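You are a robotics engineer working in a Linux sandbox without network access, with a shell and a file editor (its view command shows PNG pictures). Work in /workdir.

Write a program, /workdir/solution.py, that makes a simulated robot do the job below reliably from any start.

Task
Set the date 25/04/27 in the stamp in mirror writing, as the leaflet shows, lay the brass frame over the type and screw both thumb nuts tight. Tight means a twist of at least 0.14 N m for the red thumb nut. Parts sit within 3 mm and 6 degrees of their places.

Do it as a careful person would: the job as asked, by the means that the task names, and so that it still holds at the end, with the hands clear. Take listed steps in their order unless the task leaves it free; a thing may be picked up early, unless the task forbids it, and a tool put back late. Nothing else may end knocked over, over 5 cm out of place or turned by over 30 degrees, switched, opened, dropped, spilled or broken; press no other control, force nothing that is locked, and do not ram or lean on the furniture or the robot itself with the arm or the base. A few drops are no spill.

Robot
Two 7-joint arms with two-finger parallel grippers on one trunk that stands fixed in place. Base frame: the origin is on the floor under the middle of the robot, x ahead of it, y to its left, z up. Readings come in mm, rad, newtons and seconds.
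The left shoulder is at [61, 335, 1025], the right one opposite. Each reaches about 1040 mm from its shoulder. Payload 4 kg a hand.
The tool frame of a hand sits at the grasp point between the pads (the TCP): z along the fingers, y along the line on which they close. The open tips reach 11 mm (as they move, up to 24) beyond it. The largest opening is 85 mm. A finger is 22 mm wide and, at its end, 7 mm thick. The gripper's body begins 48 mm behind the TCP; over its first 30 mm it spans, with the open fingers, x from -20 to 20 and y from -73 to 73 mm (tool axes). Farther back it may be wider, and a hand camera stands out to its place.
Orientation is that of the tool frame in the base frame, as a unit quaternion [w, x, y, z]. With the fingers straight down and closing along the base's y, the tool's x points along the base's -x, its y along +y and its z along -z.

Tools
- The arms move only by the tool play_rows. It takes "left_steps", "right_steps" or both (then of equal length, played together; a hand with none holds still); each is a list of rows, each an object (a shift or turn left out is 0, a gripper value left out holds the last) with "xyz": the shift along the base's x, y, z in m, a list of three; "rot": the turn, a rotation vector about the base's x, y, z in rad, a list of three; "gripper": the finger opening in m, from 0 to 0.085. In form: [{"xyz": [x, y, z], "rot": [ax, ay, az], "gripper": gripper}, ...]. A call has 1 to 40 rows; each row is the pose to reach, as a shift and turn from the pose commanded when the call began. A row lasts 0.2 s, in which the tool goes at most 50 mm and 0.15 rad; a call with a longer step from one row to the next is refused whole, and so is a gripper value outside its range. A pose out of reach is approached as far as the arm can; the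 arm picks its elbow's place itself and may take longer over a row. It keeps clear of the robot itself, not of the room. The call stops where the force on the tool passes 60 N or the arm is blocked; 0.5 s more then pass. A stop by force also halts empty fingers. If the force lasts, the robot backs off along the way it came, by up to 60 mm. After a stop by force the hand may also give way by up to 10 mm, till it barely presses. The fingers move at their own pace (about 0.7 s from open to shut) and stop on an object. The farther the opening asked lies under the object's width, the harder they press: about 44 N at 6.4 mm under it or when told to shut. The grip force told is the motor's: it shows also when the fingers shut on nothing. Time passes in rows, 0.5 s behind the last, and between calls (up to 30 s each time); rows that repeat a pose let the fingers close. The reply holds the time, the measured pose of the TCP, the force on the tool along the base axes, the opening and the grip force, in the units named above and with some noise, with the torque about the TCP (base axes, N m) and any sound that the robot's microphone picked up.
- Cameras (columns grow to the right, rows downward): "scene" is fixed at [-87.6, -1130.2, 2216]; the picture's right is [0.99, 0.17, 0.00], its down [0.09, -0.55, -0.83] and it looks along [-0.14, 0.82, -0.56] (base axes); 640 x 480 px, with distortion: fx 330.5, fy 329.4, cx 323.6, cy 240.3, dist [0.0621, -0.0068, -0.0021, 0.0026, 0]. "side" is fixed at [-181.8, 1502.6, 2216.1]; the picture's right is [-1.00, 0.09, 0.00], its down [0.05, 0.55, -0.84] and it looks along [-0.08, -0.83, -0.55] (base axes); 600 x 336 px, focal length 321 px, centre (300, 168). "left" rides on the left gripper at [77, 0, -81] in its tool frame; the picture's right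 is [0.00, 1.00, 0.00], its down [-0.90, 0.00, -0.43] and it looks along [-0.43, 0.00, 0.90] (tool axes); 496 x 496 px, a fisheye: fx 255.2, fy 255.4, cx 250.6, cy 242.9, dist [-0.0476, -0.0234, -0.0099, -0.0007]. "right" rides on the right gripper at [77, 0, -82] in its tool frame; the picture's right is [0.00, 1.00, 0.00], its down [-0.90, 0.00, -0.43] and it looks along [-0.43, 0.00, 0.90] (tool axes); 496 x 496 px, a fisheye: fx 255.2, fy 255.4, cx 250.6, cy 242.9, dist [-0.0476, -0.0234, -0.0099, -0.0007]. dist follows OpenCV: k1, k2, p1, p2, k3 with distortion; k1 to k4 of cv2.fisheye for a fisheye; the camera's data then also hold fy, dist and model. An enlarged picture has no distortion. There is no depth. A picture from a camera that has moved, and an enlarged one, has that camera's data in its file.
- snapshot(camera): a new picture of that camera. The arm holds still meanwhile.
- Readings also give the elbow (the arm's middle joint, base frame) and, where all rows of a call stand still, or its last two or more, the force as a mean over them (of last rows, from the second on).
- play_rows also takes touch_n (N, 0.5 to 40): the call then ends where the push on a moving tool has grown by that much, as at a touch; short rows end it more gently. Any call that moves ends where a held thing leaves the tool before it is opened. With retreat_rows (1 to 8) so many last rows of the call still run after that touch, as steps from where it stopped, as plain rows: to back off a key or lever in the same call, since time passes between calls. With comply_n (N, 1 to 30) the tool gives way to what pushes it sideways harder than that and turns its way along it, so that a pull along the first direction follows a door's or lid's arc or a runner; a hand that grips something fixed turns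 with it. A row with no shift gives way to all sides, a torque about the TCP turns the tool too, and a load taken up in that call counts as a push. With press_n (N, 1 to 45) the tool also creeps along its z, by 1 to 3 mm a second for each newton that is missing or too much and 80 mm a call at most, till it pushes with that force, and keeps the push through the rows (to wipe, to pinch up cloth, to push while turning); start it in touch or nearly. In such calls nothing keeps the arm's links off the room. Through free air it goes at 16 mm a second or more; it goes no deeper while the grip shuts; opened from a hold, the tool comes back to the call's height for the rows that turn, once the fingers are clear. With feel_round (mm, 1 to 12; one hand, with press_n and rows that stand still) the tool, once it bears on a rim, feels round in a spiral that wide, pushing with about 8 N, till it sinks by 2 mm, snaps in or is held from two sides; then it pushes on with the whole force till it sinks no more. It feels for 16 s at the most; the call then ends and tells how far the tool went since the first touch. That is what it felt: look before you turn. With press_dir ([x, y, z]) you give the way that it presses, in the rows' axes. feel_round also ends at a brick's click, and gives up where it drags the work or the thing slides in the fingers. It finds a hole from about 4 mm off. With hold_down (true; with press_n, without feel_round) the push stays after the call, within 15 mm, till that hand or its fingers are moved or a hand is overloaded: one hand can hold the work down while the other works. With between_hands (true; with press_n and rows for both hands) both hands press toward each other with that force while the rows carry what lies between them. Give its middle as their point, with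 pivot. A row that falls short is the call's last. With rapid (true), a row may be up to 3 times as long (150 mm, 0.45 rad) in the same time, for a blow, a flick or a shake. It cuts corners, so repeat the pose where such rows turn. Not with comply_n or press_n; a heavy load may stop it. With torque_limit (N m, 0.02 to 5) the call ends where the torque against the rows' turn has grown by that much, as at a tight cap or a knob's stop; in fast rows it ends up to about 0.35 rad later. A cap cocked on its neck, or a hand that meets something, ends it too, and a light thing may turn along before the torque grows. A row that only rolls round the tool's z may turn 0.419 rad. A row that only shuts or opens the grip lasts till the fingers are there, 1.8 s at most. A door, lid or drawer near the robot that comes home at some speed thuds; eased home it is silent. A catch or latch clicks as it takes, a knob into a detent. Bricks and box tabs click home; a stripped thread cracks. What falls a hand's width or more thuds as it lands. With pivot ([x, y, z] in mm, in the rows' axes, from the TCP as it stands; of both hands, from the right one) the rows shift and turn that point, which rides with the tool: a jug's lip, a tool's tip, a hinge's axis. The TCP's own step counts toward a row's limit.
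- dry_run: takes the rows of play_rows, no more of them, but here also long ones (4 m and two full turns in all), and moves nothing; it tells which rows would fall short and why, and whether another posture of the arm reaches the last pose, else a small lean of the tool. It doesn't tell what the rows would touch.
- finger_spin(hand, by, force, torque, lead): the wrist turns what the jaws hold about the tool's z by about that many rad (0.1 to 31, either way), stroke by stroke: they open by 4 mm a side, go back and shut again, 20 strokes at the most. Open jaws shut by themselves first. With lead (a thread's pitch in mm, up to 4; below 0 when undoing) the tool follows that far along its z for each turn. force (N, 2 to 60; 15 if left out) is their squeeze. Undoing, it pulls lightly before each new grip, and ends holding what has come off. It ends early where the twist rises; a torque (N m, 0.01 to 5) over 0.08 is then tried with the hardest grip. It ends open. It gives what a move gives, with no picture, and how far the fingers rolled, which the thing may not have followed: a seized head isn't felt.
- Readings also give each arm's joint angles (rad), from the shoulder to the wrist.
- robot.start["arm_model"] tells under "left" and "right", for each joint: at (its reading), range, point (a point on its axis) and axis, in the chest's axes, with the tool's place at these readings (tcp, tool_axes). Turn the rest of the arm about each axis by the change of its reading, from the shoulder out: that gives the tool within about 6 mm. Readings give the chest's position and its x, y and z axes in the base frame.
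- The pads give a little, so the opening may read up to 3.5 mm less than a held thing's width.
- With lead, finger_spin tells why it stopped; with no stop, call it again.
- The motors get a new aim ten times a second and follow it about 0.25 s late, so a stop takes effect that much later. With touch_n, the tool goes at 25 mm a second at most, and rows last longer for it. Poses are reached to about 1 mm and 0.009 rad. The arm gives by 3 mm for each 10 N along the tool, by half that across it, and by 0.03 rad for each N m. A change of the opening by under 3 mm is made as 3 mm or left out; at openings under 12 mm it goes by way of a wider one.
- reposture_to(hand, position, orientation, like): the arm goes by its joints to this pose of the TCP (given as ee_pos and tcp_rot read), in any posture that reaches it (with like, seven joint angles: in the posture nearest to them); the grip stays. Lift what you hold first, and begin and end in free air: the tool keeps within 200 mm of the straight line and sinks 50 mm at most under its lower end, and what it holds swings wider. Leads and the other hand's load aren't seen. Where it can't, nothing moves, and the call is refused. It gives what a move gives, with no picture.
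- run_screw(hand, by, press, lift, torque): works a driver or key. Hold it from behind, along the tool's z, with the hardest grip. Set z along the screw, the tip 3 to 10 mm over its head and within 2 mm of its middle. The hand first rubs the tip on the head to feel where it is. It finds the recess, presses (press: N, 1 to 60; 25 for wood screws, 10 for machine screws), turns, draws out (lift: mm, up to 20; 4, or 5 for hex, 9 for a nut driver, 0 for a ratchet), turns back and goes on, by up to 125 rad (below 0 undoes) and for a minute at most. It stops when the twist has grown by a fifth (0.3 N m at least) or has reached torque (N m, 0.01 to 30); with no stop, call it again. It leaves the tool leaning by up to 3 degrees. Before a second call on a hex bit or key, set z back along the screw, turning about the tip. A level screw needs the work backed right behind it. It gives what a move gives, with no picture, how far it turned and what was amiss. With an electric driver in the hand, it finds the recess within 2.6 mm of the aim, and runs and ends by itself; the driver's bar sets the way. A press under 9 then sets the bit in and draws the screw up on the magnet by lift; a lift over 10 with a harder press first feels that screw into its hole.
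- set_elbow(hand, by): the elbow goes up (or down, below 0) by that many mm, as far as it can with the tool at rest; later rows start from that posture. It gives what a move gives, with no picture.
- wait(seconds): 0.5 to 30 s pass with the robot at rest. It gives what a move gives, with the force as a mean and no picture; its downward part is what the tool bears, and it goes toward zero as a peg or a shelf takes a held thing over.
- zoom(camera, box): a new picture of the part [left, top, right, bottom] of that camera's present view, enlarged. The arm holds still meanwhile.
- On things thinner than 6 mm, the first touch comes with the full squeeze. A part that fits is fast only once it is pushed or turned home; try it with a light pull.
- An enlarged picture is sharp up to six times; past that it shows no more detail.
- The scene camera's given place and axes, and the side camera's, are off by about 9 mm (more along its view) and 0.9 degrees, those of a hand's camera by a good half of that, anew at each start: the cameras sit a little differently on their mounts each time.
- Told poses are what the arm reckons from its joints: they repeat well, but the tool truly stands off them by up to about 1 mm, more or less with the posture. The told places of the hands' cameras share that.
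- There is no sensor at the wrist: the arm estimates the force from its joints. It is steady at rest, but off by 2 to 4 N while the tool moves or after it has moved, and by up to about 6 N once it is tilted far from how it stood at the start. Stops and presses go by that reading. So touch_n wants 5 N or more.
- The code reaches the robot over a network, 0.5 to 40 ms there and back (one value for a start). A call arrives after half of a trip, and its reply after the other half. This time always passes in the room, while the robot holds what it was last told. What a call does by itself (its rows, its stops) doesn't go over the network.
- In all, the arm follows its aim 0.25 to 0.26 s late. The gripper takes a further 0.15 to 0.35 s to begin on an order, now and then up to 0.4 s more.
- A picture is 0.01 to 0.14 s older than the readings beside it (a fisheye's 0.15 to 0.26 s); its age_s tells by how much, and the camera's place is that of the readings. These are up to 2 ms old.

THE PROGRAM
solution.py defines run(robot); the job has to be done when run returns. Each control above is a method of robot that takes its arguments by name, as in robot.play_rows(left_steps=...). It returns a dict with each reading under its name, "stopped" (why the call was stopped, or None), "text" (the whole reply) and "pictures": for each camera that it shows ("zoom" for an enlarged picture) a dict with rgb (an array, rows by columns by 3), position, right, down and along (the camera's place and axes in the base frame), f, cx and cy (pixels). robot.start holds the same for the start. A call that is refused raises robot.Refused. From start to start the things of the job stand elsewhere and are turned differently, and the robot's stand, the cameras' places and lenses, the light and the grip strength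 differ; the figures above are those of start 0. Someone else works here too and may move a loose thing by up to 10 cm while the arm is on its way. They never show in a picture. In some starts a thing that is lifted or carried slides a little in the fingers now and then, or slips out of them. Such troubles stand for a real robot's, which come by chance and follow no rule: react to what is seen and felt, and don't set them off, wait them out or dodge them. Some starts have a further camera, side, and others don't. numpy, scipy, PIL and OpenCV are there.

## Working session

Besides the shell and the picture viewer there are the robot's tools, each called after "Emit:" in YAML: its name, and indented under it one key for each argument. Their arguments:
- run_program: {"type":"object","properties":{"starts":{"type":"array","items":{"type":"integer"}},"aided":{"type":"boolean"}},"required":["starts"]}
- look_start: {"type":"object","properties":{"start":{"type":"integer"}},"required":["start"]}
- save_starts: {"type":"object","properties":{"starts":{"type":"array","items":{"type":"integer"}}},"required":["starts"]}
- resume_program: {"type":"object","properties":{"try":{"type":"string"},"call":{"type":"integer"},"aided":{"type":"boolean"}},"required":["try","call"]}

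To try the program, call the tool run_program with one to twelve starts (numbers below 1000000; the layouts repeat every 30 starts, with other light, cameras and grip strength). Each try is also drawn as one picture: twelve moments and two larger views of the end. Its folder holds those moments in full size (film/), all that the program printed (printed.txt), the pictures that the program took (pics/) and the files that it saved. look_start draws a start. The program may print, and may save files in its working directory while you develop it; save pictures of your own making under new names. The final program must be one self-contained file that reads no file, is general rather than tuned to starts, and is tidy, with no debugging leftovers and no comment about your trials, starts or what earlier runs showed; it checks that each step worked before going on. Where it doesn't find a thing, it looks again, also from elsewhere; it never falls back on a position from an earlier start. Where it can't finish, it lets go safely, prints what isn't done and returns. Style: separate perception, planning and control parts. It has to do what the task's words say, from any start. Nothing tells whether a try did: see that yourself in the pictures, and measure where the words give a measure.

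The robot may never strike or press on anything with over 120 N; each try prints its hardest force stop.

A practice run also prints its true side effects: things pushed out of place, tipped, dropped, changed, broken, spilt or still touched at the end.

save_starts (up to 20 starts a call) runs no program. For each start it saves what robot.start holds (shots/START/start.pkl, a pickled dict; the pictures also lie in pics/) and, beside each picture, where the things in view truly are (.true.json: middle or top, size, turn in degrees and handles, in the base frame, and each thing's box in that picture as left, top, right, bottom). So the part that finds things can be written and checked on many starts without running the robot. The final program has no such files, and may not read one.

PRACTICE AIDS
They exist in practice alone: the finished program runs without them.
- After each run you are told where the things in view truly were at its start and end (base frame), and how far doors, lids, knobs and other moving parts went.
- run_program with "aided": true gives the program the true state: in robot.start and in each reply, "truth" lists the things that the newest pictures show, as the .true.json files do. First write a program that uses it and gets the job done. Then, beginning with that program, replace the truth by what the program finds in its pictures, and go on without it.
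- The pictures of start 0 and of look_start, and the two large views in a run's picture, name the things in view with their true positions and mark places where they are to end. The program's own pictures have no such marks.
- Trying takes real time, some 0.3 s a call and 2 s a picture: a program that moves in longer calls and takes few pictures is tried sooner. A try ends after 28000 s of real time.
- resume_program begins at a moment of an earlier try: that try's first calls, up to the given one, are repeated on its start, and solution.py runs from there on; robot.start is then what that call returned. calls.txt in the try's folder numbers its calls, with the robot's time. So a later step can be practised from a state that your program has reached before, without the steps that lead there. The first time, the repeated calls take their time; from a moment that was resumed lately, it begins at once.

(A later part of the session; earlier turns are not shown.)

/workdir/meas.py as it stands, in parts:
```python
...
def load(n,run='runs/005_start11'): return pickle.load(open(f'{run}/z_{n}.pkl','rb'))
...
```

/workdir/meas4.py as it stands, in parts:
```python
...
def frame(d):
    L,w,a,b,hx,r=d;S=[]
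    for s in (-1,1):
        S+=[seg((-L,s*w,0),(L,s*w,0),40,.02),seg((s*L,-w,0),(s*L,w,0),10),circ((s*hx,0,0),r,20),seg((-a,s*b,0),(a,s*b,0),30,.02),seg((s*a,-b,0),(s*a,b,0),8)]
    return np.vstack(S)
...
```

```bash
mkdir -p /workdir/src; cd /workdir/src; cat > a_parts.py <<'E'
"""Sets a date in a stamp in mirror writing, lays the clamp frame on and tightens both thumb nuts.

The file has five parts: dimensions, perception, planning, control and the job's steps.
Lengths are in mm and angles in rad. A pose is a 4 x 4 matrix in the robot's base frame.
"""
import cv2
import numpy as np
from scipy.spatial.transform import Rotation

# ======================================================================================
# Dimensions and geometry
# ======================================================================================

DATE = "25/04/27"
TABLE_HEIGHT = 720.0      # nominal; the height that counts is measured

# Each part's origin is the middle of its top face, with x along its row or its length.
HOLDER_HEIGHT, HOLDER_HALF = 33.6, (104.0, 22.0)
POCKET_PITCH, POCKET_HALF, POCKET_DEPTH = 18.0, (7.57, 12.03), 13.0
STUD_X, STUD_HEIGHT = 89.0, 17.45
TYPE_HEIGHT, STEM_HEIGHT, STEM_HALF, FOOT_HALF = 31.0, 18.0, (7.0, 8.5), (7.0, 11.5)
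RACK_HALF, RACK_FLOOR = (118.0, 54.0), 8.0
FRAME_HALF, FRAME_THICKNESS, WINDOW_HALF, REST_HEIGHT = (104.0, 18.0), 5.0, (71.5, 9.5), 10.0
NUT_RADIUS, NUT_HEIGHT = 10.5, 12.0

FULL_OPENING = 85.0
PAD_HALF_WIDTH = 11.0
UP = np.array([0.0, 0.0, 1.0])
FINGERS_DOWN = np.diag([-1.0, 1.0, -1.0])


def tip_length(opening):
    """How far the finger tips reach beyond the TCP; they swing on 57.5 mm links."""
    return np.sqrt(57.5 ** 2 - (opening / 2 - 5.6) ** 2) - 33.0


def make_pose(position, rotation=np.eye(3)):
    pose = np.eye(4)
    pose[:3, :3], pose[:3, 3] = rotation, position
    return pose


def turn(vector):
    return Rotation.from_rotvec(vector).as_matrix()


def turn_vector(rotation):
    return Rotation.from_matrix(rotation).as_rotvec()


def level_pose(position, yaw=0.0):
    return make_pose(position, turn(UP * yaw))


def nudge(delta):
    """The pose for a shift (first three values) and a turn (last three)."""
    return make_pose(delta[:3], turn(delta[3:]))


def difference(pose, other):
    """The nudge that takes `pose` to `other`, in the axes of `pose`."""
    between = np.linalg.inv(pose) @ other
    return np.r_[between[:3, 3], turn_vector(between[:3, :3])]


def shifted(pose, by):
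    return make_pose(pose[:3, 3] + by, pose[:3, :3])


def transform(pose, points):
    return np.asarray(points, float) @ pose[:3, :3].T + pose[:3, 3]


def yaw_of(pose):
    return np.arctan2(pose[1, 0], pose[0, 0])


def wrap(angle, period=2 * np.pi):
    return (angle + period / 2) % period - period / 2


def heading(yaw):
    return np.array([np.cos(yaw), np.sin(yaw), 0.0])


def box_corners(low, high):
    return np.array([[x, y, z] for x in (low[0], high[0]) for y in (low[1], high[1])
                     for z in (low[2], high[2])], float)


def pocket_x(index):
    """Mirror writing runs from right to left, so the first character lies at the +x end."""
    return (3.5 - index) * POCKET_PITCH


class Trouble(Exception):
    """A step did not work out."""


E
cat > b_fit.py <<'E'
# ======================================================================================
# Perception: pictures, outlines of the parts, and fitting the one to the other
# ======================================================================================

BRIGHT, DARK = (0.58, 0.58, 0.58), (-0.58, -0.58, -0.58)
WHITE, RED, ANY = (0.0, 0.3, 1.0), (0.8, -0.9, -0.3), (0.0, 0.0, 0.0)


class View:
    """A picture, with the camera's pose and the solids of the gripper that hide part of it."""

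    def __init__(self, picture, camera, tool, opening):
        self.rgb = picture["rgb"]
        self.lens = picture
        self.camera, self.tool, self.opening = camera, tool, opening
        self.solids = [(tool, gripper_boxes(opening))]

    def project(self, points):
        return project(self.lens, self.camera, points)

    def sees(self, points, solids=(), border=3):
        pixels = self.project(points)
        height, width = self.rgb.shape[:2]
        seen = np.all((pixels > border) & (pixels < [width - 1 - border, height - 1 - border]), axis=1)
        if is_fisheye(self.lens):
            seen &= np.hypot(*(pixels - [self.lens["cx"], self.lens["cy"]]).T) < 0.47 * width
        for pose, boxes in [*self.solids, *solids]:
            seen[seen] = ~blocked(self.camera[:3, 3], points[seen], pose, boxes)
        return seen

    def pixels_per_mm(self, point):
        return self.lens["f"] / max(20.0, (point - self.camera[:3, 3]) @ self.camera[:3, 2])


def is_fisheye(lens):
    return lens.get("model") == "fisheye"


def project(lens, camera, points):
    x, y, z = ((points - camera[:3, 3]) @ camera[:3, :3]).T
    if is_fisheye(lens):
        radius = np.hypot(x, y) + 1e-9
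        angle = np.minimum(np.arctan2(radius, z), 1.3)
        scale = angle * np.polyval([*lens["dist"][::-1], 1.0], angle ** 2) / radius
    else:
        scale = 1.0 / np.maximum(z, 1e-3)
    return np.stack([lens["cx"] + lens["f"] * x * scale,
                     lens["cy"] + lens.get("fy", lens["f"]) * y * scale], axis=1)


def blocked(eye, points, pose, boxes):
    """Which of the points lie behind one of the boxes (given in the axes of `pose`)."""
    inverse = np.linalg.inv(pose)
    start = transform(inverse, eye)
    rays = transform(inverse, points) - start
    rays[np.abs(rays) < 1e-9] = 1e-9
    hidden = np.zeros(len(points), bool)
    for low, high in boxes:
        first, second = (np.array(low) - start) / rays, (np.array(high) - start) / rays
        enter, leave = np.minimum(first, second).max(axis=1), np.maximum(first, second).min(axis=1)
        hidden |= (enter < leave) & (enter < 1.0) & (leave > 0.0)
    return hidden


def gripper_boxes(opening):
    half, tip = opening / 2, tip_length(opening)
    right = [((-11.5, half - 0.2, tip - 38), (11.5, half + 7.5, tip - 1)),
             ((-9, half + 6, tip - 40), (9, half + 17, tip - 7)),
             ((-21, half + 1, tip - 56), (21, half + 30, tip - 37)),
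             ((-21, half / 2, -62), (21, 76, tip - 50))]
    left = [((low[0], -high[1], low[2]), (high[0], -low[1], high[2])) for low, high in right]
    return right + left + [((-40, -45, -140), (40, 45, -56))]


class Outline:
    """A part's edges as samples. Each knows its direction and what the face on its left looks like."""

    def __init__(self, boxes=()):
        self.boxes = list(boxes)
        self.points, self.tangents, self.inward, self.colours = (np.zeros((0, 3)) for _ in range(4))

    def add(self, points, tangents, inward, colour):
        for name, values in zip(("points", "tangents", "inward", "colours"), (points, tangents, inward, colour)):
            setattr(self, name, np.vstack([getattr(self, name), np.broadcast_to(values, points.shape)]))

    def line(self, start, end, count, inward=UP, colour=ANY):
        start, end = np.array(start, float), np.array(end, float)
        shares = (np.arange(count)[:, None] + 1.0) / (count + 1)
        self.add(start + (end - start) * shares, (end - start) / np.linalg.norm(end - start), inward, colour)

    def rectangle(self, centre, half, counts, colour=ANY):
        (x, y, z), (a, b) = centre, half
        for side in (-1, 1):
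            self.line((x - a, y + side * b, z), (x + a, y + side * b, z), counts[0], (0, -side, 0), colour)
            self.line((x + side * a, y - b, z), (x + side * a, y + b, z), counts[1], (-side, 0, 0), colour)

    def circle(self, centre, radius, count, colour=ANY):
        angles = np.linspace(0, 2 * np.pi, count, endpoint=False)
        outward = np.stack([np.cos(angles), np.sin(angles), 0 * angles], axis=1)
        self.add(centre + radius * outward, np.cross(UP, outward), -outward, colour)


def finger_outline(opening):
    outline, tip = Outline(), tip_length(opening)
    for side in (-1, 1):
        face, out = side * (opening / 2 + 0.1), np.array([0, side, 0])
        rubber, back = face + side * 1.4, face + side * 6.4
        outline.line((11, rubber, tip - 38), (11, rubber, tip - 5), 14, out, BRIGHT)
        outline.line((11, back, tip - 37), (11, back, tip - 14), 10, -out, BRIGHT)
        outline.line((11, rubber, tip - 37.7), (11, back, tip - 37.7), 5)
        outline.line((10, face, tip - 2.35), (10, back, tip - 2.35), 6, -UP)
        outline.line((-11, face, tip - 30), (-11, face, tip - 5), 10, (1, 0, 0), DARK)
        outline.line((-6, face, tip), (6, face, tip), 5, -UP, DARK)
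    return outline


def holder_outline():
    outline = Outline([((x - 3.5, -3.5, 0.5), (x + 3.5, 3.5, STUD_HEIGHT - 1.5)) for x in (-STUD_X, STUD_X)])
    outline.rectangle((0, 0, 0), (102.84, 18.77), (40, 10))
    for index in range(len(DATE)):
        outline.rectangle((pocket_x(index), 0, 0), POCKET_HALF, (3, 5), DARK)
    for x in (-STUD_X, STUD_X):
        outline.circle((x, 0, STUD_HEIGHT), 2.0, 10)
    return outline


def type_outline():
    (a, b), foot = STEM_HALF, FOOT_HALF[1]
    outline = Outline([((0.6 - a, 0.6 - b, -STEM_HEIGHT), (a - 0.6, b - 0.6, -0.6)),
                       ((0.6 - a, 0.6 - foot, 0.6 - TYPE_HEIGHT), (a - 0.6, foot - 0.6, -0.6 - STEM_HEIGHT))])
    outline.rectangle((0, 0, 0), (7.0, 8.0), (7, 8), WHITE)
    for side in (-1, 1):
        x, bottom = side * (a - 0.1), 0.4 - TYPE_HEIGHT
        outline.line((x, -foot, bottom), (x, foot, bottom), 10)
        for y in (0.2 - foot, foot - 0.2):
            outline.line((x, y, bottom), (x, y, -STEM_HEIGHT), 6)
    return outline


def frame_outline():
    (a, b), (c, d), low = FRAME_HALF, WINDOW_HALF, 0.6 - FRAME_THICKNESS
    outline = Outline([((0.6 - a, d + 0.6, low), (a - 0.6, b - 0.7, -0.6)),
                       ((0.6 - a, 0.7 - b, low), (a - 0.6, -d - 0.6, -0.6)),
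                       ((c + 0.6, -d - 1, low), (a - 0.7, d + 1, -0.6)),
                       ((0.7 - a, -d - 1, low), (-c - 0.6, d + 1, -0.6))])
    outline.rectangle((0, 0, 0), (103.7, 17.75), (44, 10))
    outline.rectangle((0, 0, 0), WINDOW_HALF, (30, 6))
    for x in (-STUD_X, STUD_X):
        outline.circle((x, 0, 0), 3.75, 16)
    return outline


def nut_outline():
    outline = Outline()
    outline.circle((0, 0, 0), 10.4, 28, RED)
    outline.circle((0, 0, 0), 5.2, 18)
    outline.circle((0, 0, 0), 3.27, 14, DARK)
    return outline


HOLDER, TYPE, FRAME, NUT = holder_outline(), type_outline(), frame_outline(), nut_outline()


class EdgeSearch:
    """How strong an edge one picture shows at each distance from the expected edges of a part."""

    def __init__(self, view, outline, pose, reach, solids):
        points = transform(pose, outline.points)
        seen = view.sees(points, [*solids, (pose, outline.boxes)])
        points, local = points[seen], outline.points[seen]
        self.count = len(points)
        if not self.count:
            return
        self.scale = view.pixels_per_mm(points.mean(axis=0))
        pixels = view.project(points)

        def pixel_motion(directions):
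            return (view.project(points + 0.01 * directions @ pose[:3, :3].T) - pixels) / 0.01

        along = pixel_motion(outline.tangents[seen])
        along /= np.linalg.norm(along, axis=1, keepdims=True) + 1e-9
        normal = np.stack([-along[:, 1], along[:, 0]], axis=1)
        normal *= np.where(np.sum(normal * pixel_motion(outline.inward[seen]), axis=1) < 0, -1, 1)[:, None]
        by_shift = np.stack([np.sum(normal * pixel_motion(axis), axis=1) for axis in np.eye(3)], axis=1)
        self.jacobian = np.hstack([by_shift, np.cross(local, by_shift)])

        span = max(2.5, reach * self.scale)
        self.step = max(0.4, span / 40)
        offsets = np.arange(-np.ceil(span / self.step) - 1, np.ceil(span / self.step) + 1.5) * self.step
        blur = max(0.9, 0.7 * self.step)
        image = cv2.GaussianBlur(np.sqrt(view.rgb.astype(np.float32) + 4), (0, 0), blur)
        values = 0.0
        for aside in np.array([-1, 0, 1]) * np.clip(0.25 * self.scale, 0.7, 2.0):
            grid = (pixels + aside * along)[:, None] + offsets[:, None] * normal[:, None]
            values = values + cv2.remap(image, grid.astype(np.float32), None, cv2.INTER_LINEAR,
                                        borderMode=cv2.BORDER_REPLICATE) / 3
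        slope = (values[:, 2:] - values[:, :-2]) * blur / self.step
        colours = outline.colours[seen]
        strength = np.where(colours.any(axis=1)[:, None], np.einsum("nmc,nc->nm", slope, colours).clip(0),
                            np.linalg.norm(slope, axis=2))
        self.offsets, self.raw = offsets[1:-1], strength
        self.strength = strength / (strength + 1.0)

    def support(self, deltas):
        """The summed edge strength under the outline after each of these nudges."""
        columns = np.rint((deltas @ self.jacobian.T - self.offsets[0]) / self.step).astype(int)
        inside = (columns >= 0) & (columns < len(self.offsets))
        return (self.strength[np.arange(self.count), columns * inside] * inside).sum(axis=1)

    def nearest(self, width):
        """Each sample's offset to the best edge near it, in pixels, and that edge's strength."""
        raw, rows = self.raw, np.arange(self.count)
        peaks = (raw[:, 1:-1] >= raw[:, :-2]) & (raw[:, 1:-1] > raw[:, 2:])
        scores = peaks * self.strength[:, 1:-1] * np.exp(-0.5 * (self.offsets[1:-1] / width) ** 2)
        best = scores.argmax(axis=1) + 1
        before, here, after = (raw[rows, best + k] for k in (-1, 0, 1))
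        between = np.clip(0.5 * (after - before) / (2 * here - before - after + 1e-9), -0.5, 0.5)
        return self.offsets[best] + between * self.step, self.strength[rows, best] * (scores.max(axis=1) > 0)


class Fit:
    """A fitted pose, the share of the visible samples that found their edge, and their number."""

    def __init__(self, pose, quality, count):
        self.pose, self.quality, self.count = pose, quality, count


def edge_searches(views, outline, pose, reach, solids):
    searches = [EdgeSearch(view, outline, pose, reach, solids) for view in views]
    return [search for search in searches if search.count]


def sweep_pose(views, outline, pose, ranges, solids=()):
    """Tries a grid of nudges within `ranges` and returns the pose whose edges are best supported."""
    ranges = np.array(ranges, float)
    size = np.linalg.norm(outline.points, axis=1).max()
    extents = ranges * [1, 1, 1, size, size, size]
    searches = edge_searches(views, outline, pose, np.linalg.norm(extents) + 0.5, solids)
    step = max(0.15, (np.prod(2 * extents[extents > 0]) / 6000) ** (1 / np.count_nonzero(extents)))
    axes = [np.linspace(-limit, limit, 2 * int(np.ceil(extent / step)) + 1) for limit, extent in zip(ranges, extents)]
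    deltas = np.stack(np.meshgrid(*axes), axis=-1).reshape(-1, 6)
    if not searches:
        return pose
    return pose @ nudge(deltas[sum(search.support(deltas) for search in searches).argmax()])


def fit_pose(views, outline, pose, freedom, solids=(), prior=None, widths=(0.8, 0.5, 0.3, 0.2, 0.2)):
    """Draws the outline onto the edges in the pictures; `freedom` is the prior's spread per axis."""
    prior = pose if prior is None else prior
    stiffness = 1.0 / np.maximum(freedom, [1e-4, 1e-4, 1e-4, 1e-7, 1e-7, 1e-7]) ** 2
    quality, count = 0.0, 0
    for width in widths:
        matrix, vector, hits = np.diag(stiffness), stiffness * difference(pose, prior), []
        for search in edge_searches(views, outline, pose, 2.5 * width, solids):
            pixels = max(1.0, width * search.scale)
            offsets, strength = search.nearest(pixels)
            noise = np.hypot(0.6, 0.1 * search.scale)
            weights = strength / (1 + (1.5 * offsets / pixels) ** 2) ** 2 / noise ** 2
            matrix += search.jacobian.T @ (weights[:, None] * search.jacobian)
            vector += search.jacobian.T @ (weights * offsets)
            hits.extend((strength > 0.2) & (np.abs(offsets) < max(0.8, 0.3 * search.scale)))
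        if not hits:
            break
        pose = pose @ nudge(np.linalg.solve(matrix, vector))
        quality, count = float(np.mean(hits)), len(hits)
    return Fit(pose, quality, count)


E
cd ..; cat > dev.py <<'E'
import numpy as np,pickle,cv2,glob,sys
np.set_printoptions(suppress=True,linewidth=200,precision=2)
for f in sorted(glob.glob('/workdir/src/[a-h]_*.py')): exec(compile(open(f).read(),f,'exec'))
def told(p): return make_pose(p['position'],np.array([p['right'],p['down'],p['along']]).T)
def zview(n,run,opening=85.2,corr=np.eye(4)):
    d=pickle.load(open(f'{run}/z_{n}.pkl','rb'));tool=make_pose(d['p'],d['R'])
    return View(d['pic'],tool@corr@np.linalg.inv(tool)@told(d['pic']),tool,opening)
def overlay(view,items,sc=1):
    im=cv2.resize(view.rgb[...,::-1],None,fx=sc,fy=sc,interpolation=cv2.INTER_CUBIC)
    for k,(o,pose,*sol) in enumerate(items):
        P=transform(pose,o.points);s=view.sees(P,[(pose,o.boxes),*sol])
        for p in view.project(P[s]): cv2.circle(im,tuple(int(v) for v in ((p+.5)*sc-.5)*16),18,[(0,0,255),(255,0,0),(0,255,0),(255,0,255)][k%4],-1,cv2.LINE_AA,4)
    return im
def sheet(ims,f='pics/m.png',cols=4):
    h=max(i.shape[0] for i in ims);w=max(i.shape[1] for i in ims)
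    ims=[cv2.copyMakeBorder(i,0,h-i.shape[0],0,w-i.shape[1],0) for i in ims]
    while len(ims)%cols: ims.append(0*ims[0])
    cv2.imwrite(f,np.vstack([np.hstack(ims[i:i+cols]) for i in range(0,len(ims),cols)]))
def show(p): return np.r_[p[:3,3],np.degrees(Rotation.from_matrix(p[:3,:3]).as_euler('xyz'))]
E
cat > t1.py <<'E'
from dev import *
run='runs/005_start11';ims=[]
cal=np.load('cal11.npy');v=zview('g85a',run);C=told(v.lens)
true=C@make_pose(cal[:3],turn(cal[3:]).T);print('multi-view tool offset',show(np.linalg.inv(v.tool)@C@np.linalg.inv(true)@v.tool))
for g,w in (('g85',85.2),('g50',50.5),('g30',30.4)):
    V=[zview(g+s,run,w) for s in 'ab']
    for v in V:v.solids=[]
    o=finger_outline(w);p=V[0].tool
    p=sweep_pose(V,o,p,[8,8,8,0,0,0]);p=sweep_pose(V,o,p,[2,2,2,0,0,0])
    f=fit_pose(V,o,p,[10,10,10,.012,.012,.012],prior=V[0].tool,widths=(.8,.6,.4,.3,.2,.15,.15))
    print(g,show(np.linalg.inv(V[0].tool)@f.pose),f.quality,f.count)
    if g=='g85': corr=np.linalg.inv(f.pose)@V[0].tool; ims+=[overlay(v,[(o,f.pose)]) for v in V]
for i in '12345':
    V=[zview('h'+i+s,run,85.2,corr) for s in 'abc']
    p=level_pose([416,593,753.6],np.radians(-46));p=sweep_pose(V,HOLDER,p,[2,2,0,0,0,.02])
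    f=fit_pose(V,HOLDER,p,[3,3,3,0,0,.05]);g=fit_pose(V,HOLDER,f.pose,[3,3,3,.02,.02,.05]);print(show(f.pose),f.quality,f.count,show(g.pose))
for n,w,p in (('k1a',32,[292.5,574.6,759]),('k2b',32,[265,601,759]),('t1',32,[292.5,574.6,759]),('t2',16.7,[292.5,574.6,759]),('t3',16.7,[292.8,575,805.6]),('t5',16.7,[460,547.5,788])):
    v=zview(n,run,w,corr);p=level_pose(p,np.radians(-44 if n!='t5' else -46))
    p=sweep_pose([v],TYPE,p,[2,2,0,0,0,0]);f=fit_pose([v],TYPE,p,[3,3,0,0,0,.05]);g=fit_pose([v],TYPE,f.pose,[3,3,3,0.05,0.05,.05])
    print(n,show(f.pose),f.quality,f.count,show(g.pose),show(np.linalg.inv(v.tool)@f.pose));ims.append(overlay(v,[(TYPE,f.pose)]))
sheet(ims)
E
time python3 t1.py
```

```text
multi-view tool offset [-1.83  1.17  4.11 -0.44 -0.33  0.25]
g85 [-1.69  1.58  4.69 -0.54 -0.32 -0.03] 0.97 100
g50 [-1.91  1.62  5.02 -0.51 -0.2   0.13] 1.0 100
g30 [-1.66  1.62  4.64 -0.58 -0.28  0.07] 0.99 100
[415.95 593.03 753.65   0.    -0.   -46.21] 1.0 211 [415.95 593.03 753.6    0.26  -0.06 -46.22]
[415.91 593.29 753.66   0.    -0.   -46.15] 0.9862385321100917 218 [415.9  593.31 753.65   0.28  -0.05 -46.16]
[415.26 593.69 753.38   0.     0.   -46.14] 0.9945945945945946 185 [415.28 593.69 753.41   0.46   0.09 -46.15]
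[416.19 593.84 753.47   0.    -0.   -46.18] 0.9903846153846154 208 [416.2  593.85 753.48   0.38   0.   -46.2 ]
[416.64 593.35 753.7   -0.    -0.   -46.24] 1.0 212 [416.61 593.35 753.75  -0.43  -0.15 -46.26]
k1a [291.94 575.06 759.    -0.     0.   -44.47] 0.8620689655172413 58 [291.99 574.85 758.42  -0.17   0.39 -44.6 ] [ 27.8   19.57  66.15 179.85   0.06  90.63]
k2b [265.24 600.45 759.     0.    -0.   -43.65] 0.6896551724137931 58 [264.49 600.76 760.32   0.8   -1.65 -44.48] [ 18.32  27.51  66.39 179.96  -0.11 179.49]
t1 [292.37 574.36 759.    -0.    -0.   -44.44] 0.9473684210526315 57 [291.87 574.69 759.63   0.04  -0.61 -44.53] [   0.04    0.48   13.8  -179.85    0.06 -179.61]
t2 [291.92 573.92 759.     0.    -0.   -44.15] 1.0 51 [291.61 574.22 759.39   0.02  -0.62 -44.39] [   0.06   -0.14   13.9  -179.85    0.06 -179.9 ]
t3 [292.36 574.58 805.6    0.     0.   -44.48] 0.9148936170212766 47 [290.94 575.73 807.5    0.21  -1.72 -44.34] [   0.03   -0.16   13.9  -179.89   -0.04 -179.57]
t5 [459.72 547.   788.    -0.     0.   -46.43] 0.8846153846153846 52 [458.81 547.9  789.12   0.21  -1.43 -46.37] [  -0.18   -0.12   14.   -179.95    0.11 -179.62]
real	0m2.205s
user	0m2.997s
sys	0m0.219s
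```

View /workdir/pics/m.png

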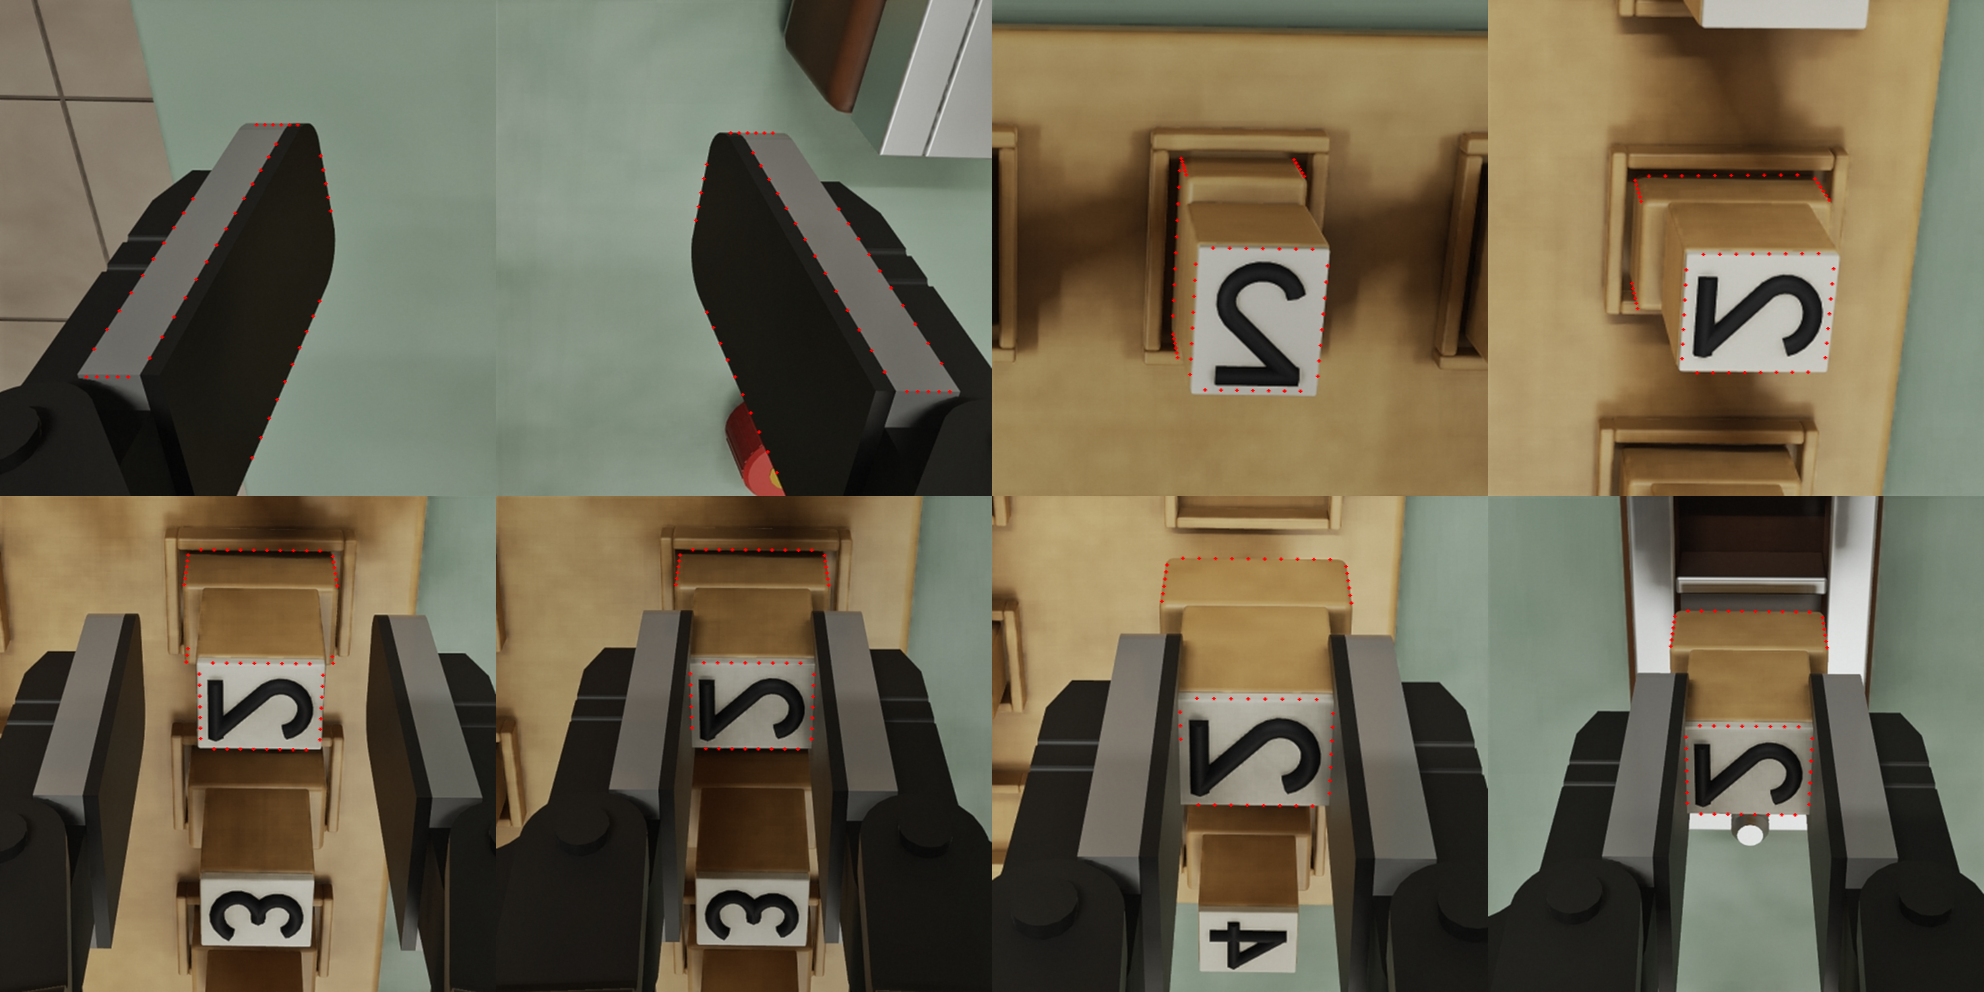

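```bash
cd /workdir/src; python3 - <<'E'
s=open('b_fit.py').read()
s=s.replace('''        self.points, self.tangents, self.inward, self.colours = (np.zeros((0, 3)) for _ in range(4))

    def add(self, points, tangents, inward, colour):
        for name, values in zip(("points", "tangents", "inward", "colours"), (points, tangents, inward, colour)):
            setattr(self, name, np.vstack([getattr(self, name), np.broadcast_to(values, points.shape)]))

    def line(self, start, end, count, inward=UP, colour=ANY):
        start, end = np.array(start, float), np.array(end, float)
        shares = (np.arange(count)[:, None] + 1.0) / (count + 1)
        self.add(start + (end - start) * shares, (end - start) / np.linalg.norm(end - start), inward, colour)

    def rectangle(self, centre, half, counts, colour=ANY):
        (x, y, z), (a, b) = centre, half
        for side in (-1, 1):
            self.line((x - a, y + side * b, z), (x + a, y + side * b, z), counts[0], (0, -side, 0), colour)
            self.line((x + side * a, y - b, z), (x + side * a, y + b, z), counts[1], (-side, 0, 0), colour)

    def circle(self, centre, radius, count, colour=ANY):
        angles = np.linspace(0, 2 * np.pi, count, endpoint=False)
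        outward = np.stack([np.cos(angles), np.sin(angles), 0 * angles], axis=1)
        self.add(centre + radius * outward, np.cross(UP, outward), -outward, colour)
''','''        self.points, self.tangents, self.inward, self.colours, self.walls = (np.zeros((0, 3)) for _ in range(5))

    def add(self, points, tangents, inward, colour, wall):
        """Where a `wall` of the face's own colour is in sight below an edge, its foot is the edge."""
        for name, values in (("points", points), ("tangents", tangents), ("inward", inward),
                             ("colours", colour), ("walls", -wall * UP)):
            setattr(self, name, np.vstack([getattr(self, name), np.broadcast_to(values, points.shape)]))

    def line(self, start, end, count, inward=UP, colour=ANY, wall=0.0):
        start, end = np.array(start, float), np.array(end, float)
        shares = (np.arange(count)[:, None] + 1.0) / (count + 1)
        self.add(start + (end - start) * shares, (end - start) / np.linalg.norm(end - start), inward, colour, wall)

    def rectangle(self, centre, half, counts, colour=ANY, wall=0.0):
        (x, y, z), (a, b) = centre, half
        for side in (-1, 1):
            self.line((x - a, y + side * b, z), (x + a, y + side * b, z), counts[0], (0, -side, 0), colour, wall)
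            self.line((x + side * a, y - b, z), (x + side * a, y + b, z), counts[1], (-side, 0, 0), colour, wall)

    def circle(self, centre, radius, count, colour=ANY, wall=0.0):
        angles = np.linspace(0, 2 * np.pi, count, endpoint=False)
        outward = np.stack([np.cos(angles), np.sin(angles), 0 * angles], axis=1)
        self.add(centre + radius * outward, np.cross(UP, outward), -outward, colour, wall)

    def seen_from(self, eye):
        """The samples' places for a camera at `eye`, in the part's axes."""
        facing = np.sum((eye - self.points) * self.inward, axis=1) < 0
        return self.points + self.walls * facing[:, None]
''')
s=s.replace('''        points = transform(pose, outline.points)
        seen = view.sees(points, [*solids, (pose, outline.boxes)])
        points, local = points[seen], outline.points[seen]
''','''        local = outline.seen_from(transform(np.linalg.inv(pose), view.camera[:3, 3]))
        points = transform(pose, local)
        seen = view.sees(points, [*solids, (pose, outline.boxes)])
        points, local = points[seen], local[seen]
''')
s=s.replace("outline.rectangle((0, 0, 0), (7.0, 8.0), (7, 8), WHITE)","outline.rectangle((0, 0, 0), (6.95, 8.4), (7, 8), WHITE, wall=0.8)")
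s=s.replace("outline.circle((0, 0, 0), 10.4, 28, RED)","outline.circle((0, 0, 0), 10.45, 28, RED, wall=NUT_HEIGHT - 0.7)")
s=s.replace("what the face on its left looks like","the colour of the face that it bounds")
open('b_fit.py','w').write(s)
E
sed -i 's/P=transform(pose,o.points);s=/P=transform(pose,o.seen_from(transform(np.linalg.inv(pose),view.camera[:3,3])));s=/' ../dev.py
cat > f_control.py <<'E'
# ======================================================================================
# Control: one arm, its fingers and its camera
# ======================================================================================

ROWS_PER_CALL = 40
TURN_PER_ROW = 0.14


class Arm:
    def __init__(self, robot, side):
        self.robot, self.side = robot, side
        self.reading = robot.start
        self.lens = robot.start["pictures"][side]
        self.shoulder = shoulder_of(robot.start, side)
        self.mount = np.linalg.inv(self.tool) @ told_camera(self.lens)
        self.told_mount = self.mount

    # ---- readings

    def read(self, name):
        return self.reading[f"{self.side}_{name}"]

    @property
    def tool(self):
        w, x, y, z = self.read("tcp_rot")
        return make_pose(self.read("ee_pos"), Rotation.from_quat([x, y, z, w]).as_matrix())

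    @property
    def opening(self):
        return self.read("gripper_width")

    @property
    def winding(self):
        """How far the last joint has turned the tool from the middle of its range, about the upward axis."""
        return self.read("joint angles")[6] * (1 if self.side == "right" else -1)

    # ---- pictures

    def view_of(self, picture):
        rotation = told_camera(picture)[:3, :3] @ self.told_mount[:3, :3].T
        tool = make_pose(self.tool[:3, 3], rotation)
        return View(picture, tool @ self.mount, tool, self.opening)

    def snapshot(self):
        return self.view_of(self.robot.snapshot(camera=self.side)["pictures"][self.side])

    def zoom(self, points):
        """An enlarged picture that shows these points."""
        box = zoom_box(self.lens, self.tool @ self.mount, np.array(points))
        return self.view_of(self.robot.zoom(camera=self.side, box=box)["pictures"]["zoom"])

    # ---- motion

    def play(self, poses, opening=None, **options):
        """Plays the poses as rows and tells why the arm stopped early, or None."""
        start, stopped = self.tool, None
        for first in range(0, len(poses), ROWS_PER_CALL):
            rows = [{"xyz": ((pose[:3, 3] - start[:3, 3]) / 1000).tolist(),
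                     "rot": turn_vector(pose[:3, :3] @ start[:3, :3].T).tolist()}
                    for pose in poses[first:first + ROWS_PER_CALL]]
            if opening is not None:
                rows[0]["gripper"] = float(opening) / 1000
            self.reading = self.robot.play_rows(**{f"{self.side}_steps": rows}, **options)
            start, stopped = poses[first + len(rows) - 1], self.reading["stopped"]
            if stopped:
                break
        return stopped

    def follow(self, waypoints, opening=None, pace=40.0, rest=2, **options):
        """Goes straight from waypoint to waypoint and rests at the last, so that pictures are true."""
        here, winding, poses = self.tool, self.winding, []
        for there in waypoints:
            leg, winding = plan_leg(self.shoulder, here, there, winding, pace)
            poses += leg + [there]
            here = there
        for part in split_path(self.tool, poses[:-1] + [here] * rest):
            stopped = self.play(part, opening, **options)
            if stopped:
                return stopped
        return None

    def move(self, *waypoints, **options):
        stopped = self.follow(waypoints, **options)
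        if stopped:
            raise Trouble(f"the arm was stopped: {stopped}")
        if np.linalg.norm(self.tool[:3, 3] - waypoints[-1][:3, 3]) > 6.0:
            raise Trouble("the arm did not get to its goal")

    def settle(self, goal, tolerance=0.2, passes=4):
        """Takes out what the joints' friction leaves of a move's error."""
        for _ in range(passes):
            error = difference(self.tool, goal)
            if np.linalg.norm((goal - self.tool)[:2, 3]) < tolerance and np.linalg.norm(error[3:]) < 0.004:
                break
            self.move(goal, rest=1)

    def lower(self, height, force=5.0, pace=1.5):
        """Sinks straight to this TCP height; tells whether it met something on the way."""
        goal = shifted(self.tool, UP * (height - self.tool[2, 3]))
        return self.follow([goal], pace=pace, rest=1, touch_n=force) is not None

    def set_fingers(self, opening):
        self.play([self.tool], opening)


E
cat > e_plan.py <<'E'
# ======================================================================================
# Planning
# ======================================================================================

WRIST_TO_TCP = 309.5
ARM_REACH = 728.0         # shoulder to wrist, a little short of the stretched arm


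def shoulder_of(start, side):
    point = start["arm_model"][side]["point"]
    return np.array([point[0][0], point[0][1], point[1][2]]) + start["chest position"]


def told_camera(picture):
    axes = np.array([picture["right"], picture["down"], picture["along"]], float).T
    return make_pose(picture["position"], Rotation.from_matrix(axes).as_matrix())


def zoom_box(lens, camera, points):
    pixels = project(lens, camera, points)
    middle = (pixels.min(axis=0) + pixels.max(axis=0)) / 2
    half = np.maximum(np.ptp(pixels, axis=0) / 2, 30)
    size = np.array(lens["rgb"].shape[1::-1])
    return [int(value) for value in np.r_[np.clip(middle - half, 0, size - 20), np.clip(middle + half, 20, size)]]


def tool_pose(position, yaw, lean=(0.0, 0.0, 0.0)):
    """Fingers down, the camera looking along `yaw`, then turned by the rotation vector `lean`."""
    return make_pose(position, turn(lean) @ turn(UP * yaw) @ FINGERS_DOWN)


def yaw_and_lean(tool):
    axis = np.cross(-UP, tool[:3, 2])
    lean = axis * np.arctan2(np.linalg.norm(axis), -tool[2, 2]) / max(np.linalg.norm(axis), 1e-9)
    return yaw_of(turn(-lean) @ tool[:3, :3] @ FINGERS_DOWN), lean


def bearing(shoulder, position):
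    return np.arctan2(position[1] - shoulder[1], position[0] - shoulder[0])


def winding_for(shoulder, position, yaw):
    """About how far the last joint is from the middle of its range with the tool at this yaw."""
    return wrap(yaw - bearing(shoulder, position) - np.pi)


def plan_leg(shoulder, here, there, winding, pace):
    """Poses along a straight line; the tool turns the way round that the last joint allows."""
    (yaw, lean), (end_yaw, end_lean) = yaw_and_lean(here), yaw_and_lean(there)
    start, end = here[:3, 3], there[:3, 3]
    winding += wrap(winding_for(shoulder, start, yaw) - winding)
    swing = wrap(bearing(shoulder, end) - bearing(shoulder, start))
    spin = wrap(end_yaw - yaw)
    if abs(winding + spin - swing) > max(np.pi, abs(winding) + 0.2):
        spin -= 2 * np.pi * np.sign(winding + spin - swing)
    count = int(np.ceil(max(np.linalg.norm(end - start) / pace,
                            (abs(spin) + np.linalg.norm(end_lean - lean)) / TURN_PER_ROW, 1)))
    poses = [tool_pose(start + (end - start) * share, yaw + spin * share, lean + (end_lean - lean) * share)
             for share in np.arange(1, count + 1) / count]
    return poses, winding + spin - swing


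def split_path(start, poses):
    """Cuts a path into calls whose rows are few enough and turn less than half a turn."""
    parts = [[]]
    for pose in poses:
        if len(parts[-1]) == ROWS_PER_CALL or np.linalg.norm(difference(start, pose)[3:]) > 2.9:
            start = parts[-1][-1]
            parts.append([])
        parts[-1].append(pose)
    return parts


E
python3 - <<'E'
s=open('f_control.py').read()
a=s.index('    def play(');b=s.index('    def follow(')
s=s[:a]+'''    def play(self, start, poses, opening=None, **options):
        """Plays the poses as one call's rows and tells why the arm stopped early, or None."""
        rows = [{"xyz": ((pose[:3, 3] - start[:3, 3]) / 1000).tolist(),
                 "rot": turn_vector(pose[:3, :3] @ start[:3, :3].T).tolist()} for pose in poses]
        if opening is not None:
            rows[0]["gripper"] = float(opening) / 1000
        self.reading = self.robot.play_rows(**{f"{self.side}_steps": rows}, **options)
        return self.reading["stopped"]

'''+s[b:]
s=s.replace('''        for part in split_path(self.tool, poses[:-1] + [here] * rest):
            stopped = self.play(part, opening, **options)
            if stopped:
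                return stopped
''','''        start = self.tool
        for part in split_path(start, poses[:-1] + [here] * rest):
            stopped = self.play(start, part, opening, **options)
            if stopped:
                return stopped
            start = part[-1]
''').replace("self.play([self.tool], opening)","self.play(self.tool, [self.tool], opening)")
open('f_control.py','w').write(s)
E
cat > z_devtap.py <<'E'


class Tap:
    """development only: logs every call and pickles the replies"""
    def __init__(s, robot):
        s.r=robot; s.start=robot.start; s.Refused=robot.Refused; s.log=[('start',{},robot.start)]
    def __getattr__(s, name):
        f=getattr(s.r,name)
        def call(**k):
            o=f(**k); s.log.append((name,k,o))
            side='left' if 'left_steps' in k else 'right' if 'right_steps' in k else k.get('hand',getattr(s,'side','left'))
            s.side=side
            if name not in('zoom','snapshot','dry_run'):
                extra=[l for l in o['text'].split('\n') if not l.startswith(('time_s','left_','right_','chest','left joints allow','right joints allow'))]
                print(f"  #{len(s.log)-1} t={o['time_s']} {name} {({a:(len(b) if 'steps' in a else b) for a,b in k.items()})} p={o[side+'_ee_pos']} F={o[side+'_wrist_force']} T={o[side+'_ft_torque']} w={o[side+'_gripper_width']} g={o[side+'_gripper_force']} j={np.round(o[side+'_joint angles'],2).tolist()} {' '.join(extra)}")
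            else: print(f"  #{len(s.log)-1} {name} {k if name!='dry_run' else o['text']}")
            return o
        return call
def show(p): return np.r_[p[:3,3],np.degrees(Rotation.from_matrix(p[:3,:3]).as_euler('xyz'))].round(2)
_run=run
def run(robot):
    import pickle
    np.set_printoptions(suppress=True,linewidth=200,precision=2)
    t=Tap(robot)
    try: _run(t)
    finally: pickle.dump(t.log,open('log.pkl','wb'))
E
cat > ../exp1.py <<'E'
def run(robot):
    T=robot.start['truth']
    arm=Arm(robot,'left')
    def tp(name,k=0):
        t=[t for t in T if t['name']==name][k]
        return level_pose([*t['centre'][:2],t['foot_top_z'][1]],np.radians(t['yaw']))
    H=tp('date stamp holder');H[2,3]=753.6
    arm.move(tool_pose(H[:3,3]+80*UP+[0,0,60],yaw_of(H)),tool_pose(H[:3,3]+80*UP,yaw_of(H)))
    o=finger_outline(arm.opening)
    V=[arm.zoom(transform(arm.tool,box_corners((-17,s*36,-32),(17,s*55,17)))) for s in (-1,1)]
    for v in V:v.solids=[]
    p=sweep_pose(V,o,V[0].tool,[10,10,10,0,0,0]);p=sweep_pose(V,o,p,[2,2,2,0,0,0])
    f=fit_pose(V,o,p,[10,10,10,.012,.012,.012],prior=V[0].tool,widths=(.8,.6,.4,.3,.2,.15,.15))
    print('cal',show(np.linalg.inv(V[0].tool)@f.pose),f.quality)
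    arm.mount=np.linalg.inv(f.pose)@V[0].tool@arm.mount
    v=arm.zoom(transform(H,box_corners((-110,-25,0),(110,25,0))))
    f=fit_pose([v],HOLDER,sweep_pose([v],HOLDER,H,[3,3,0,0,0,.03]),[3,3,3,0,0,.05]);H=f.pose;print('holder',show(H),f.quality)
    table=H[2,3]-HOLDER_HEIGHT
    names=[('two',0),('five',0),('slash',0),('zero',0),('four',0),('slash',1),('two',1),('seven',0)]
    for i,(n,k) in enumerate(names):
        P=tp(n+' type',k);P[2,3]=table+39
        G=tool_pose(transform(P,[-2.5,0,tip_length(17)-14]),yaw_of(P))
        arm.move(shifted(arm.tool,UP*max(0,830-arm.tool[2,3])),shifted(G,50*UP),shifted(G,22*UP),opening=30)
        v=arm.zoom(transform(P,box_corners((-14,-18,-31),(14,18,0))))
        f=fit_pose([v],TYPE,sweep_pose([v],TYPE,P,[2.5,2.5,0,0,0,0]),[3,3,.3,0,0,.05]);P=f.pose;print('type',n,show(P),f.quality)
        G=tool_pose(transform(P,[-2.5,0,tip_length(17)-14]),yaw_of(P))
        arm.move(G,pace=8,rest=1);arm.set_fingers(0)
        held=np.linalg.inv(arm.tool)@P;held[1,3]=0
        S=H@make_pose([pocket_x(i),0,TYPE_HEIGHT])
        arm.move(shifted(arm.tool,50*UP),shifted(S,25*UP)@np.linalg.inv(held),shifted(S,7*UP)@np.linalg.inv(held),pace=25)
        v=arm.zoom(np.r_[transform(S,box_corners((-45,-22,-38),(0,22,-38))),transform(S,box_corners((-7,-12,7),(12,12,7)))])
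        p=sweep_pose([v],TYPE,v.tool@held,[2,0,0,0,0,0])
        f=fit_pose([v],TYPE,p,[2,.2,.3,.002,.005,.003],prior=v.tool@held);held2=np.linalg.inv(v.tool)@f.pose
        print('held',show(held),show(held2),f.quality)
        sol=[(f.pose,TYPE.boxes)]
        f=fit_pose([v],HOLDER,sweep_pose([v],HOLDER,H,[2,2,0,0,0,0],sol),[2,2,.3,0,0,.005],sol,prior=H);H=f.pose;print('holder',show(H),f.quality,f.count)
        S=H@make_pose([pocket_x(i),0,TYPE_HEIGHT])@np.linalg.inv(held2)
        print('goal',show(S))
        arm.move(shifted(S,4*UP),rest=1);arm.move(shifted(S,2*UP),rest=1);arm.settle(shifted(S,2*UP))
        print('lower',arm.lower(S[2,3]-(16 if i<2 else 13)),arm.tool[2,3]-S[2,3])
        arm.set_fingers(26)
        arm.move(shifted(arm.tool,35*UP),pace=15)
        P=H@make_pose([pocket_x(i),0,18])
        v=arm.zoom(transform(P,box_corners((-40,-22,-18),(14,22,0))))
        f=fit_pose([v],TYPE,sweep_pose([v],TYPE,P,[1.5,1.5,0,0,0,0]),[1,1,2,0,0,.05],[(H,[((-104,-22,-30),(104,22,0))])]);print('seated',show(np.linalg.inv(H)@f.pose),f.quality)
    F=tp('brass clamp frame')
    G=tool_pose(transform(F,[0,0,tip_length(36)-7]),yaw_of(F))
    arm.move(shifted(arm.tool,30*UP),shifted(G,80*UP),shifted(G,40*UP),opening=52)
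    v=arm.zoom(transform(F,box_corners((-108,-24,0),(60,24,0))))
    f=fit_pose([v],FRAME,sweep_pose([v],FRAME,F,[2,2,0,0,0,.02]),[3,3,1,0,0,.05]);F=f.pose;print('frame',show(F),f.quality)
    G=tool_pose(transform(F,[0,0,tip_length(36)-7]),yaw_of(F))
    arm.move(G,pace=10);arm.settle(G,.3);arm.set_fingers(0)
    held=np.linalg.inv(arm.tool)@F
    S=H@make_pose([0,0,5+18+8]);side=H[:3,1]*-40
    arm.move(shifted(arm.tool,60*UP),shifted(S,side+12*UP)@np.linalg.inv(held),shifted(S,side)@np.linalg.inv(held),pace=25)
    v=arm.zoom(np.r_[transform(H,box_corners((-108,-24,0),(0,24,18))),transform(arm.tool@held,box_corners((-108,-22,0),(0,22,0)))])
    f=fit_pose([v],FRAME,sweep_pose([v],FRAME,v.tool@held,[2,1,0,0,0,.01]),[2,.5,.5,.01,.02,.01]);held2=np.linalg.inv(v.tool)@f.pose;print('held',show(held),show(held2),f.quality)
    sol=[(f.pose,FRAME.boxes),(H,[((-71,-9,0),(71,9,19))])]
    f=fit_pose([v],HOLDER,sweep_pose([v],HOLDER,H,[2,2,0,0,0,0],sol),[2,2,.3,0,0,.005],sol,prior=H);H=f.pose;print('holder',show(H),f.quality,f.count)
    S=H@make_pose([0,0,5])@np.linalg.inv(held2)
    arm.move(shifted(S,26*UP),pace=15);arm.move(shifted(S,22*UP));arm.settle(shifted(S,21.5*UP))
    arm.zoom(transform(H,box_corners((-108,-24,23),(30,24,23))))
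    print('lower',arm.lower(S[2,3]),arm.tool[2,3]-S[2,3])
    arm.move(shifted(arm.tool,1*UP))
    arm.set_fingers(46)
    arm.move(shifted(arm.tool,60*UP),pace=15)
    v=arm.zoom(transform(H,box_corners((-108,-24,0),(108,24,18))))
    F=H@make_pose([0,0,5]);f=fit_pose([v],FRAME,sweep_pose([v],FRAME,F,[1,1,2,0,0,0]),[1,1,2,0.01,0.01,.01],[(H,[((-71,-9,0),(71,9,19))])]);print('frame laid',show(np.linalg.inv(H)@f.pose),f.quality)
    N=tp('red thumb nut',0);yaw=yaw_of(H)
    G=tool_pose(N[:3,3]+UP*(tip_length(21)-9),yaw)
    arm.move(shifted(G,80*UP),shifted(G,25*UP),opening=36)
    v=arm.zoom(transform(N,box_corners((-18,-18,-12),(18,18,0))))
    f=fit_pose([v],NUT,sweep_pose([v],NUT,N,[2.5,2.5,0,0,0,0]),[3,3,.3,0,0,0]);N=f.pose;print('nut',show(N),f.quality)
    G=tool_pose(N[:3,3]+UP*(tip_length(21)-9),yaw)
    arm.move(G,pace=8);arm.settle(G);arm.set_fingers(0)
    held=np.linalg.inv(arm.tool)@N
    S=tool_pose(transform(H,[STUD_X,0,STUD_HEIGHT+3+tip_length(21)]),yaw)
    arm.move(shifted(arm.tool,70*UP),shifted(S,15*UP),shifted(S,6*UP),pace=25)
    v=arm.zoom(transform(arm.tool@held,box_corners((-25,-25,-30),(25,25,0))))
    f=fit_pose([v],NUT,sweep_pose([v],NUT,v.tool@held,[2,2,0,0,0,0]),[3,3,.3,0,0,0]);print('held',show(held),show(np.linalg.inv(v.tool)@f.pose),f.quality)
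    print('goal',show(S))
    arm.move(shifted(S,3*UP));arm.settle(shifted(S,2*UP))
    print('lower',arm.lower(S[2,3]-10,pace=.7),arm.tool[2,3]-S[2,3])
    arm.zoom(transform(arm.tool@held,box_corners((-25,-25,-30),(25,25,0))))
    arm.reading=robot.finger_spin(hand='left',by=6.28,lead=1.0)
    print(arm.reading['text'])
    arm.zoom(transform(arm.tool@held,box_corners((-25,-25,-30),(25,25,0))))
E
cd ..; cat > build.sh <<'E'
#!/bin/bash
# build.sh [experiment file]; FINAL=1 leaves out the logging tap
cd /workdir
cat src/[a-h]_*.py $1 > solution.py
[ -z "$FINAL" ] && cat src/z_devtap.py >> solution.py
python3 -c "import ast;ast.parse(open('/workdir/solution.py').read())"
E
chmod +x build.sh; ./build.sh exp1.py; python3 t1.py | tail -6
```

```text
k1a [291.88 574.96 759.    -0.     0.   -44.4 ] 0.9655172413793104 58 [292.   574.9  759.03  -0.19   0.4  -44.64] [ 27.68  19.6   66.15 179.85   0.06  90.55]
k2b [265.36 600.44 759.    -0.    -0.   -43.78] 0.8448275862068966 58 [265.22 600.79 759.31  -0.06  -1.23 -44.83] [ 18.23  27.58  66.39 179.96  -0.11 179.63]
t1 [292.34 574.38 759.    -0.    -0.   -44.31] 0.9821428571428571 56 [292.14 574.69 759.32  -0.27  -0.62 -44.82] [   0.07    0.48   13.8  -179.85    0.06 -179.74]
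t2 [291.9  573.91 759.     0.    -0.   -44.43] 1.0 38 [291.29 574.   759.49   0.91  -0.71 -44.07] [   0.06   -0.17   13.9  -179.85    0.06 -179.62]
t3 [292.25 574.51 805.6    0.    -0.   -44.65] 0.9069767441860465 43 [291.44 574.79 806.57   1.02  -0.52 -43.97] [   0.06   -0.28   13.9  -179.89   -0.04 -179.4 ]
t5 [459.71 547.08 788.     0.    -0.   -46.43] 0.8157894736842105 38 [459.25 547.48 788.83   0.13  -0.46 -46.4 ] [  -0.12   -0.07   14.   -179.95    0.11 -179.62]
```

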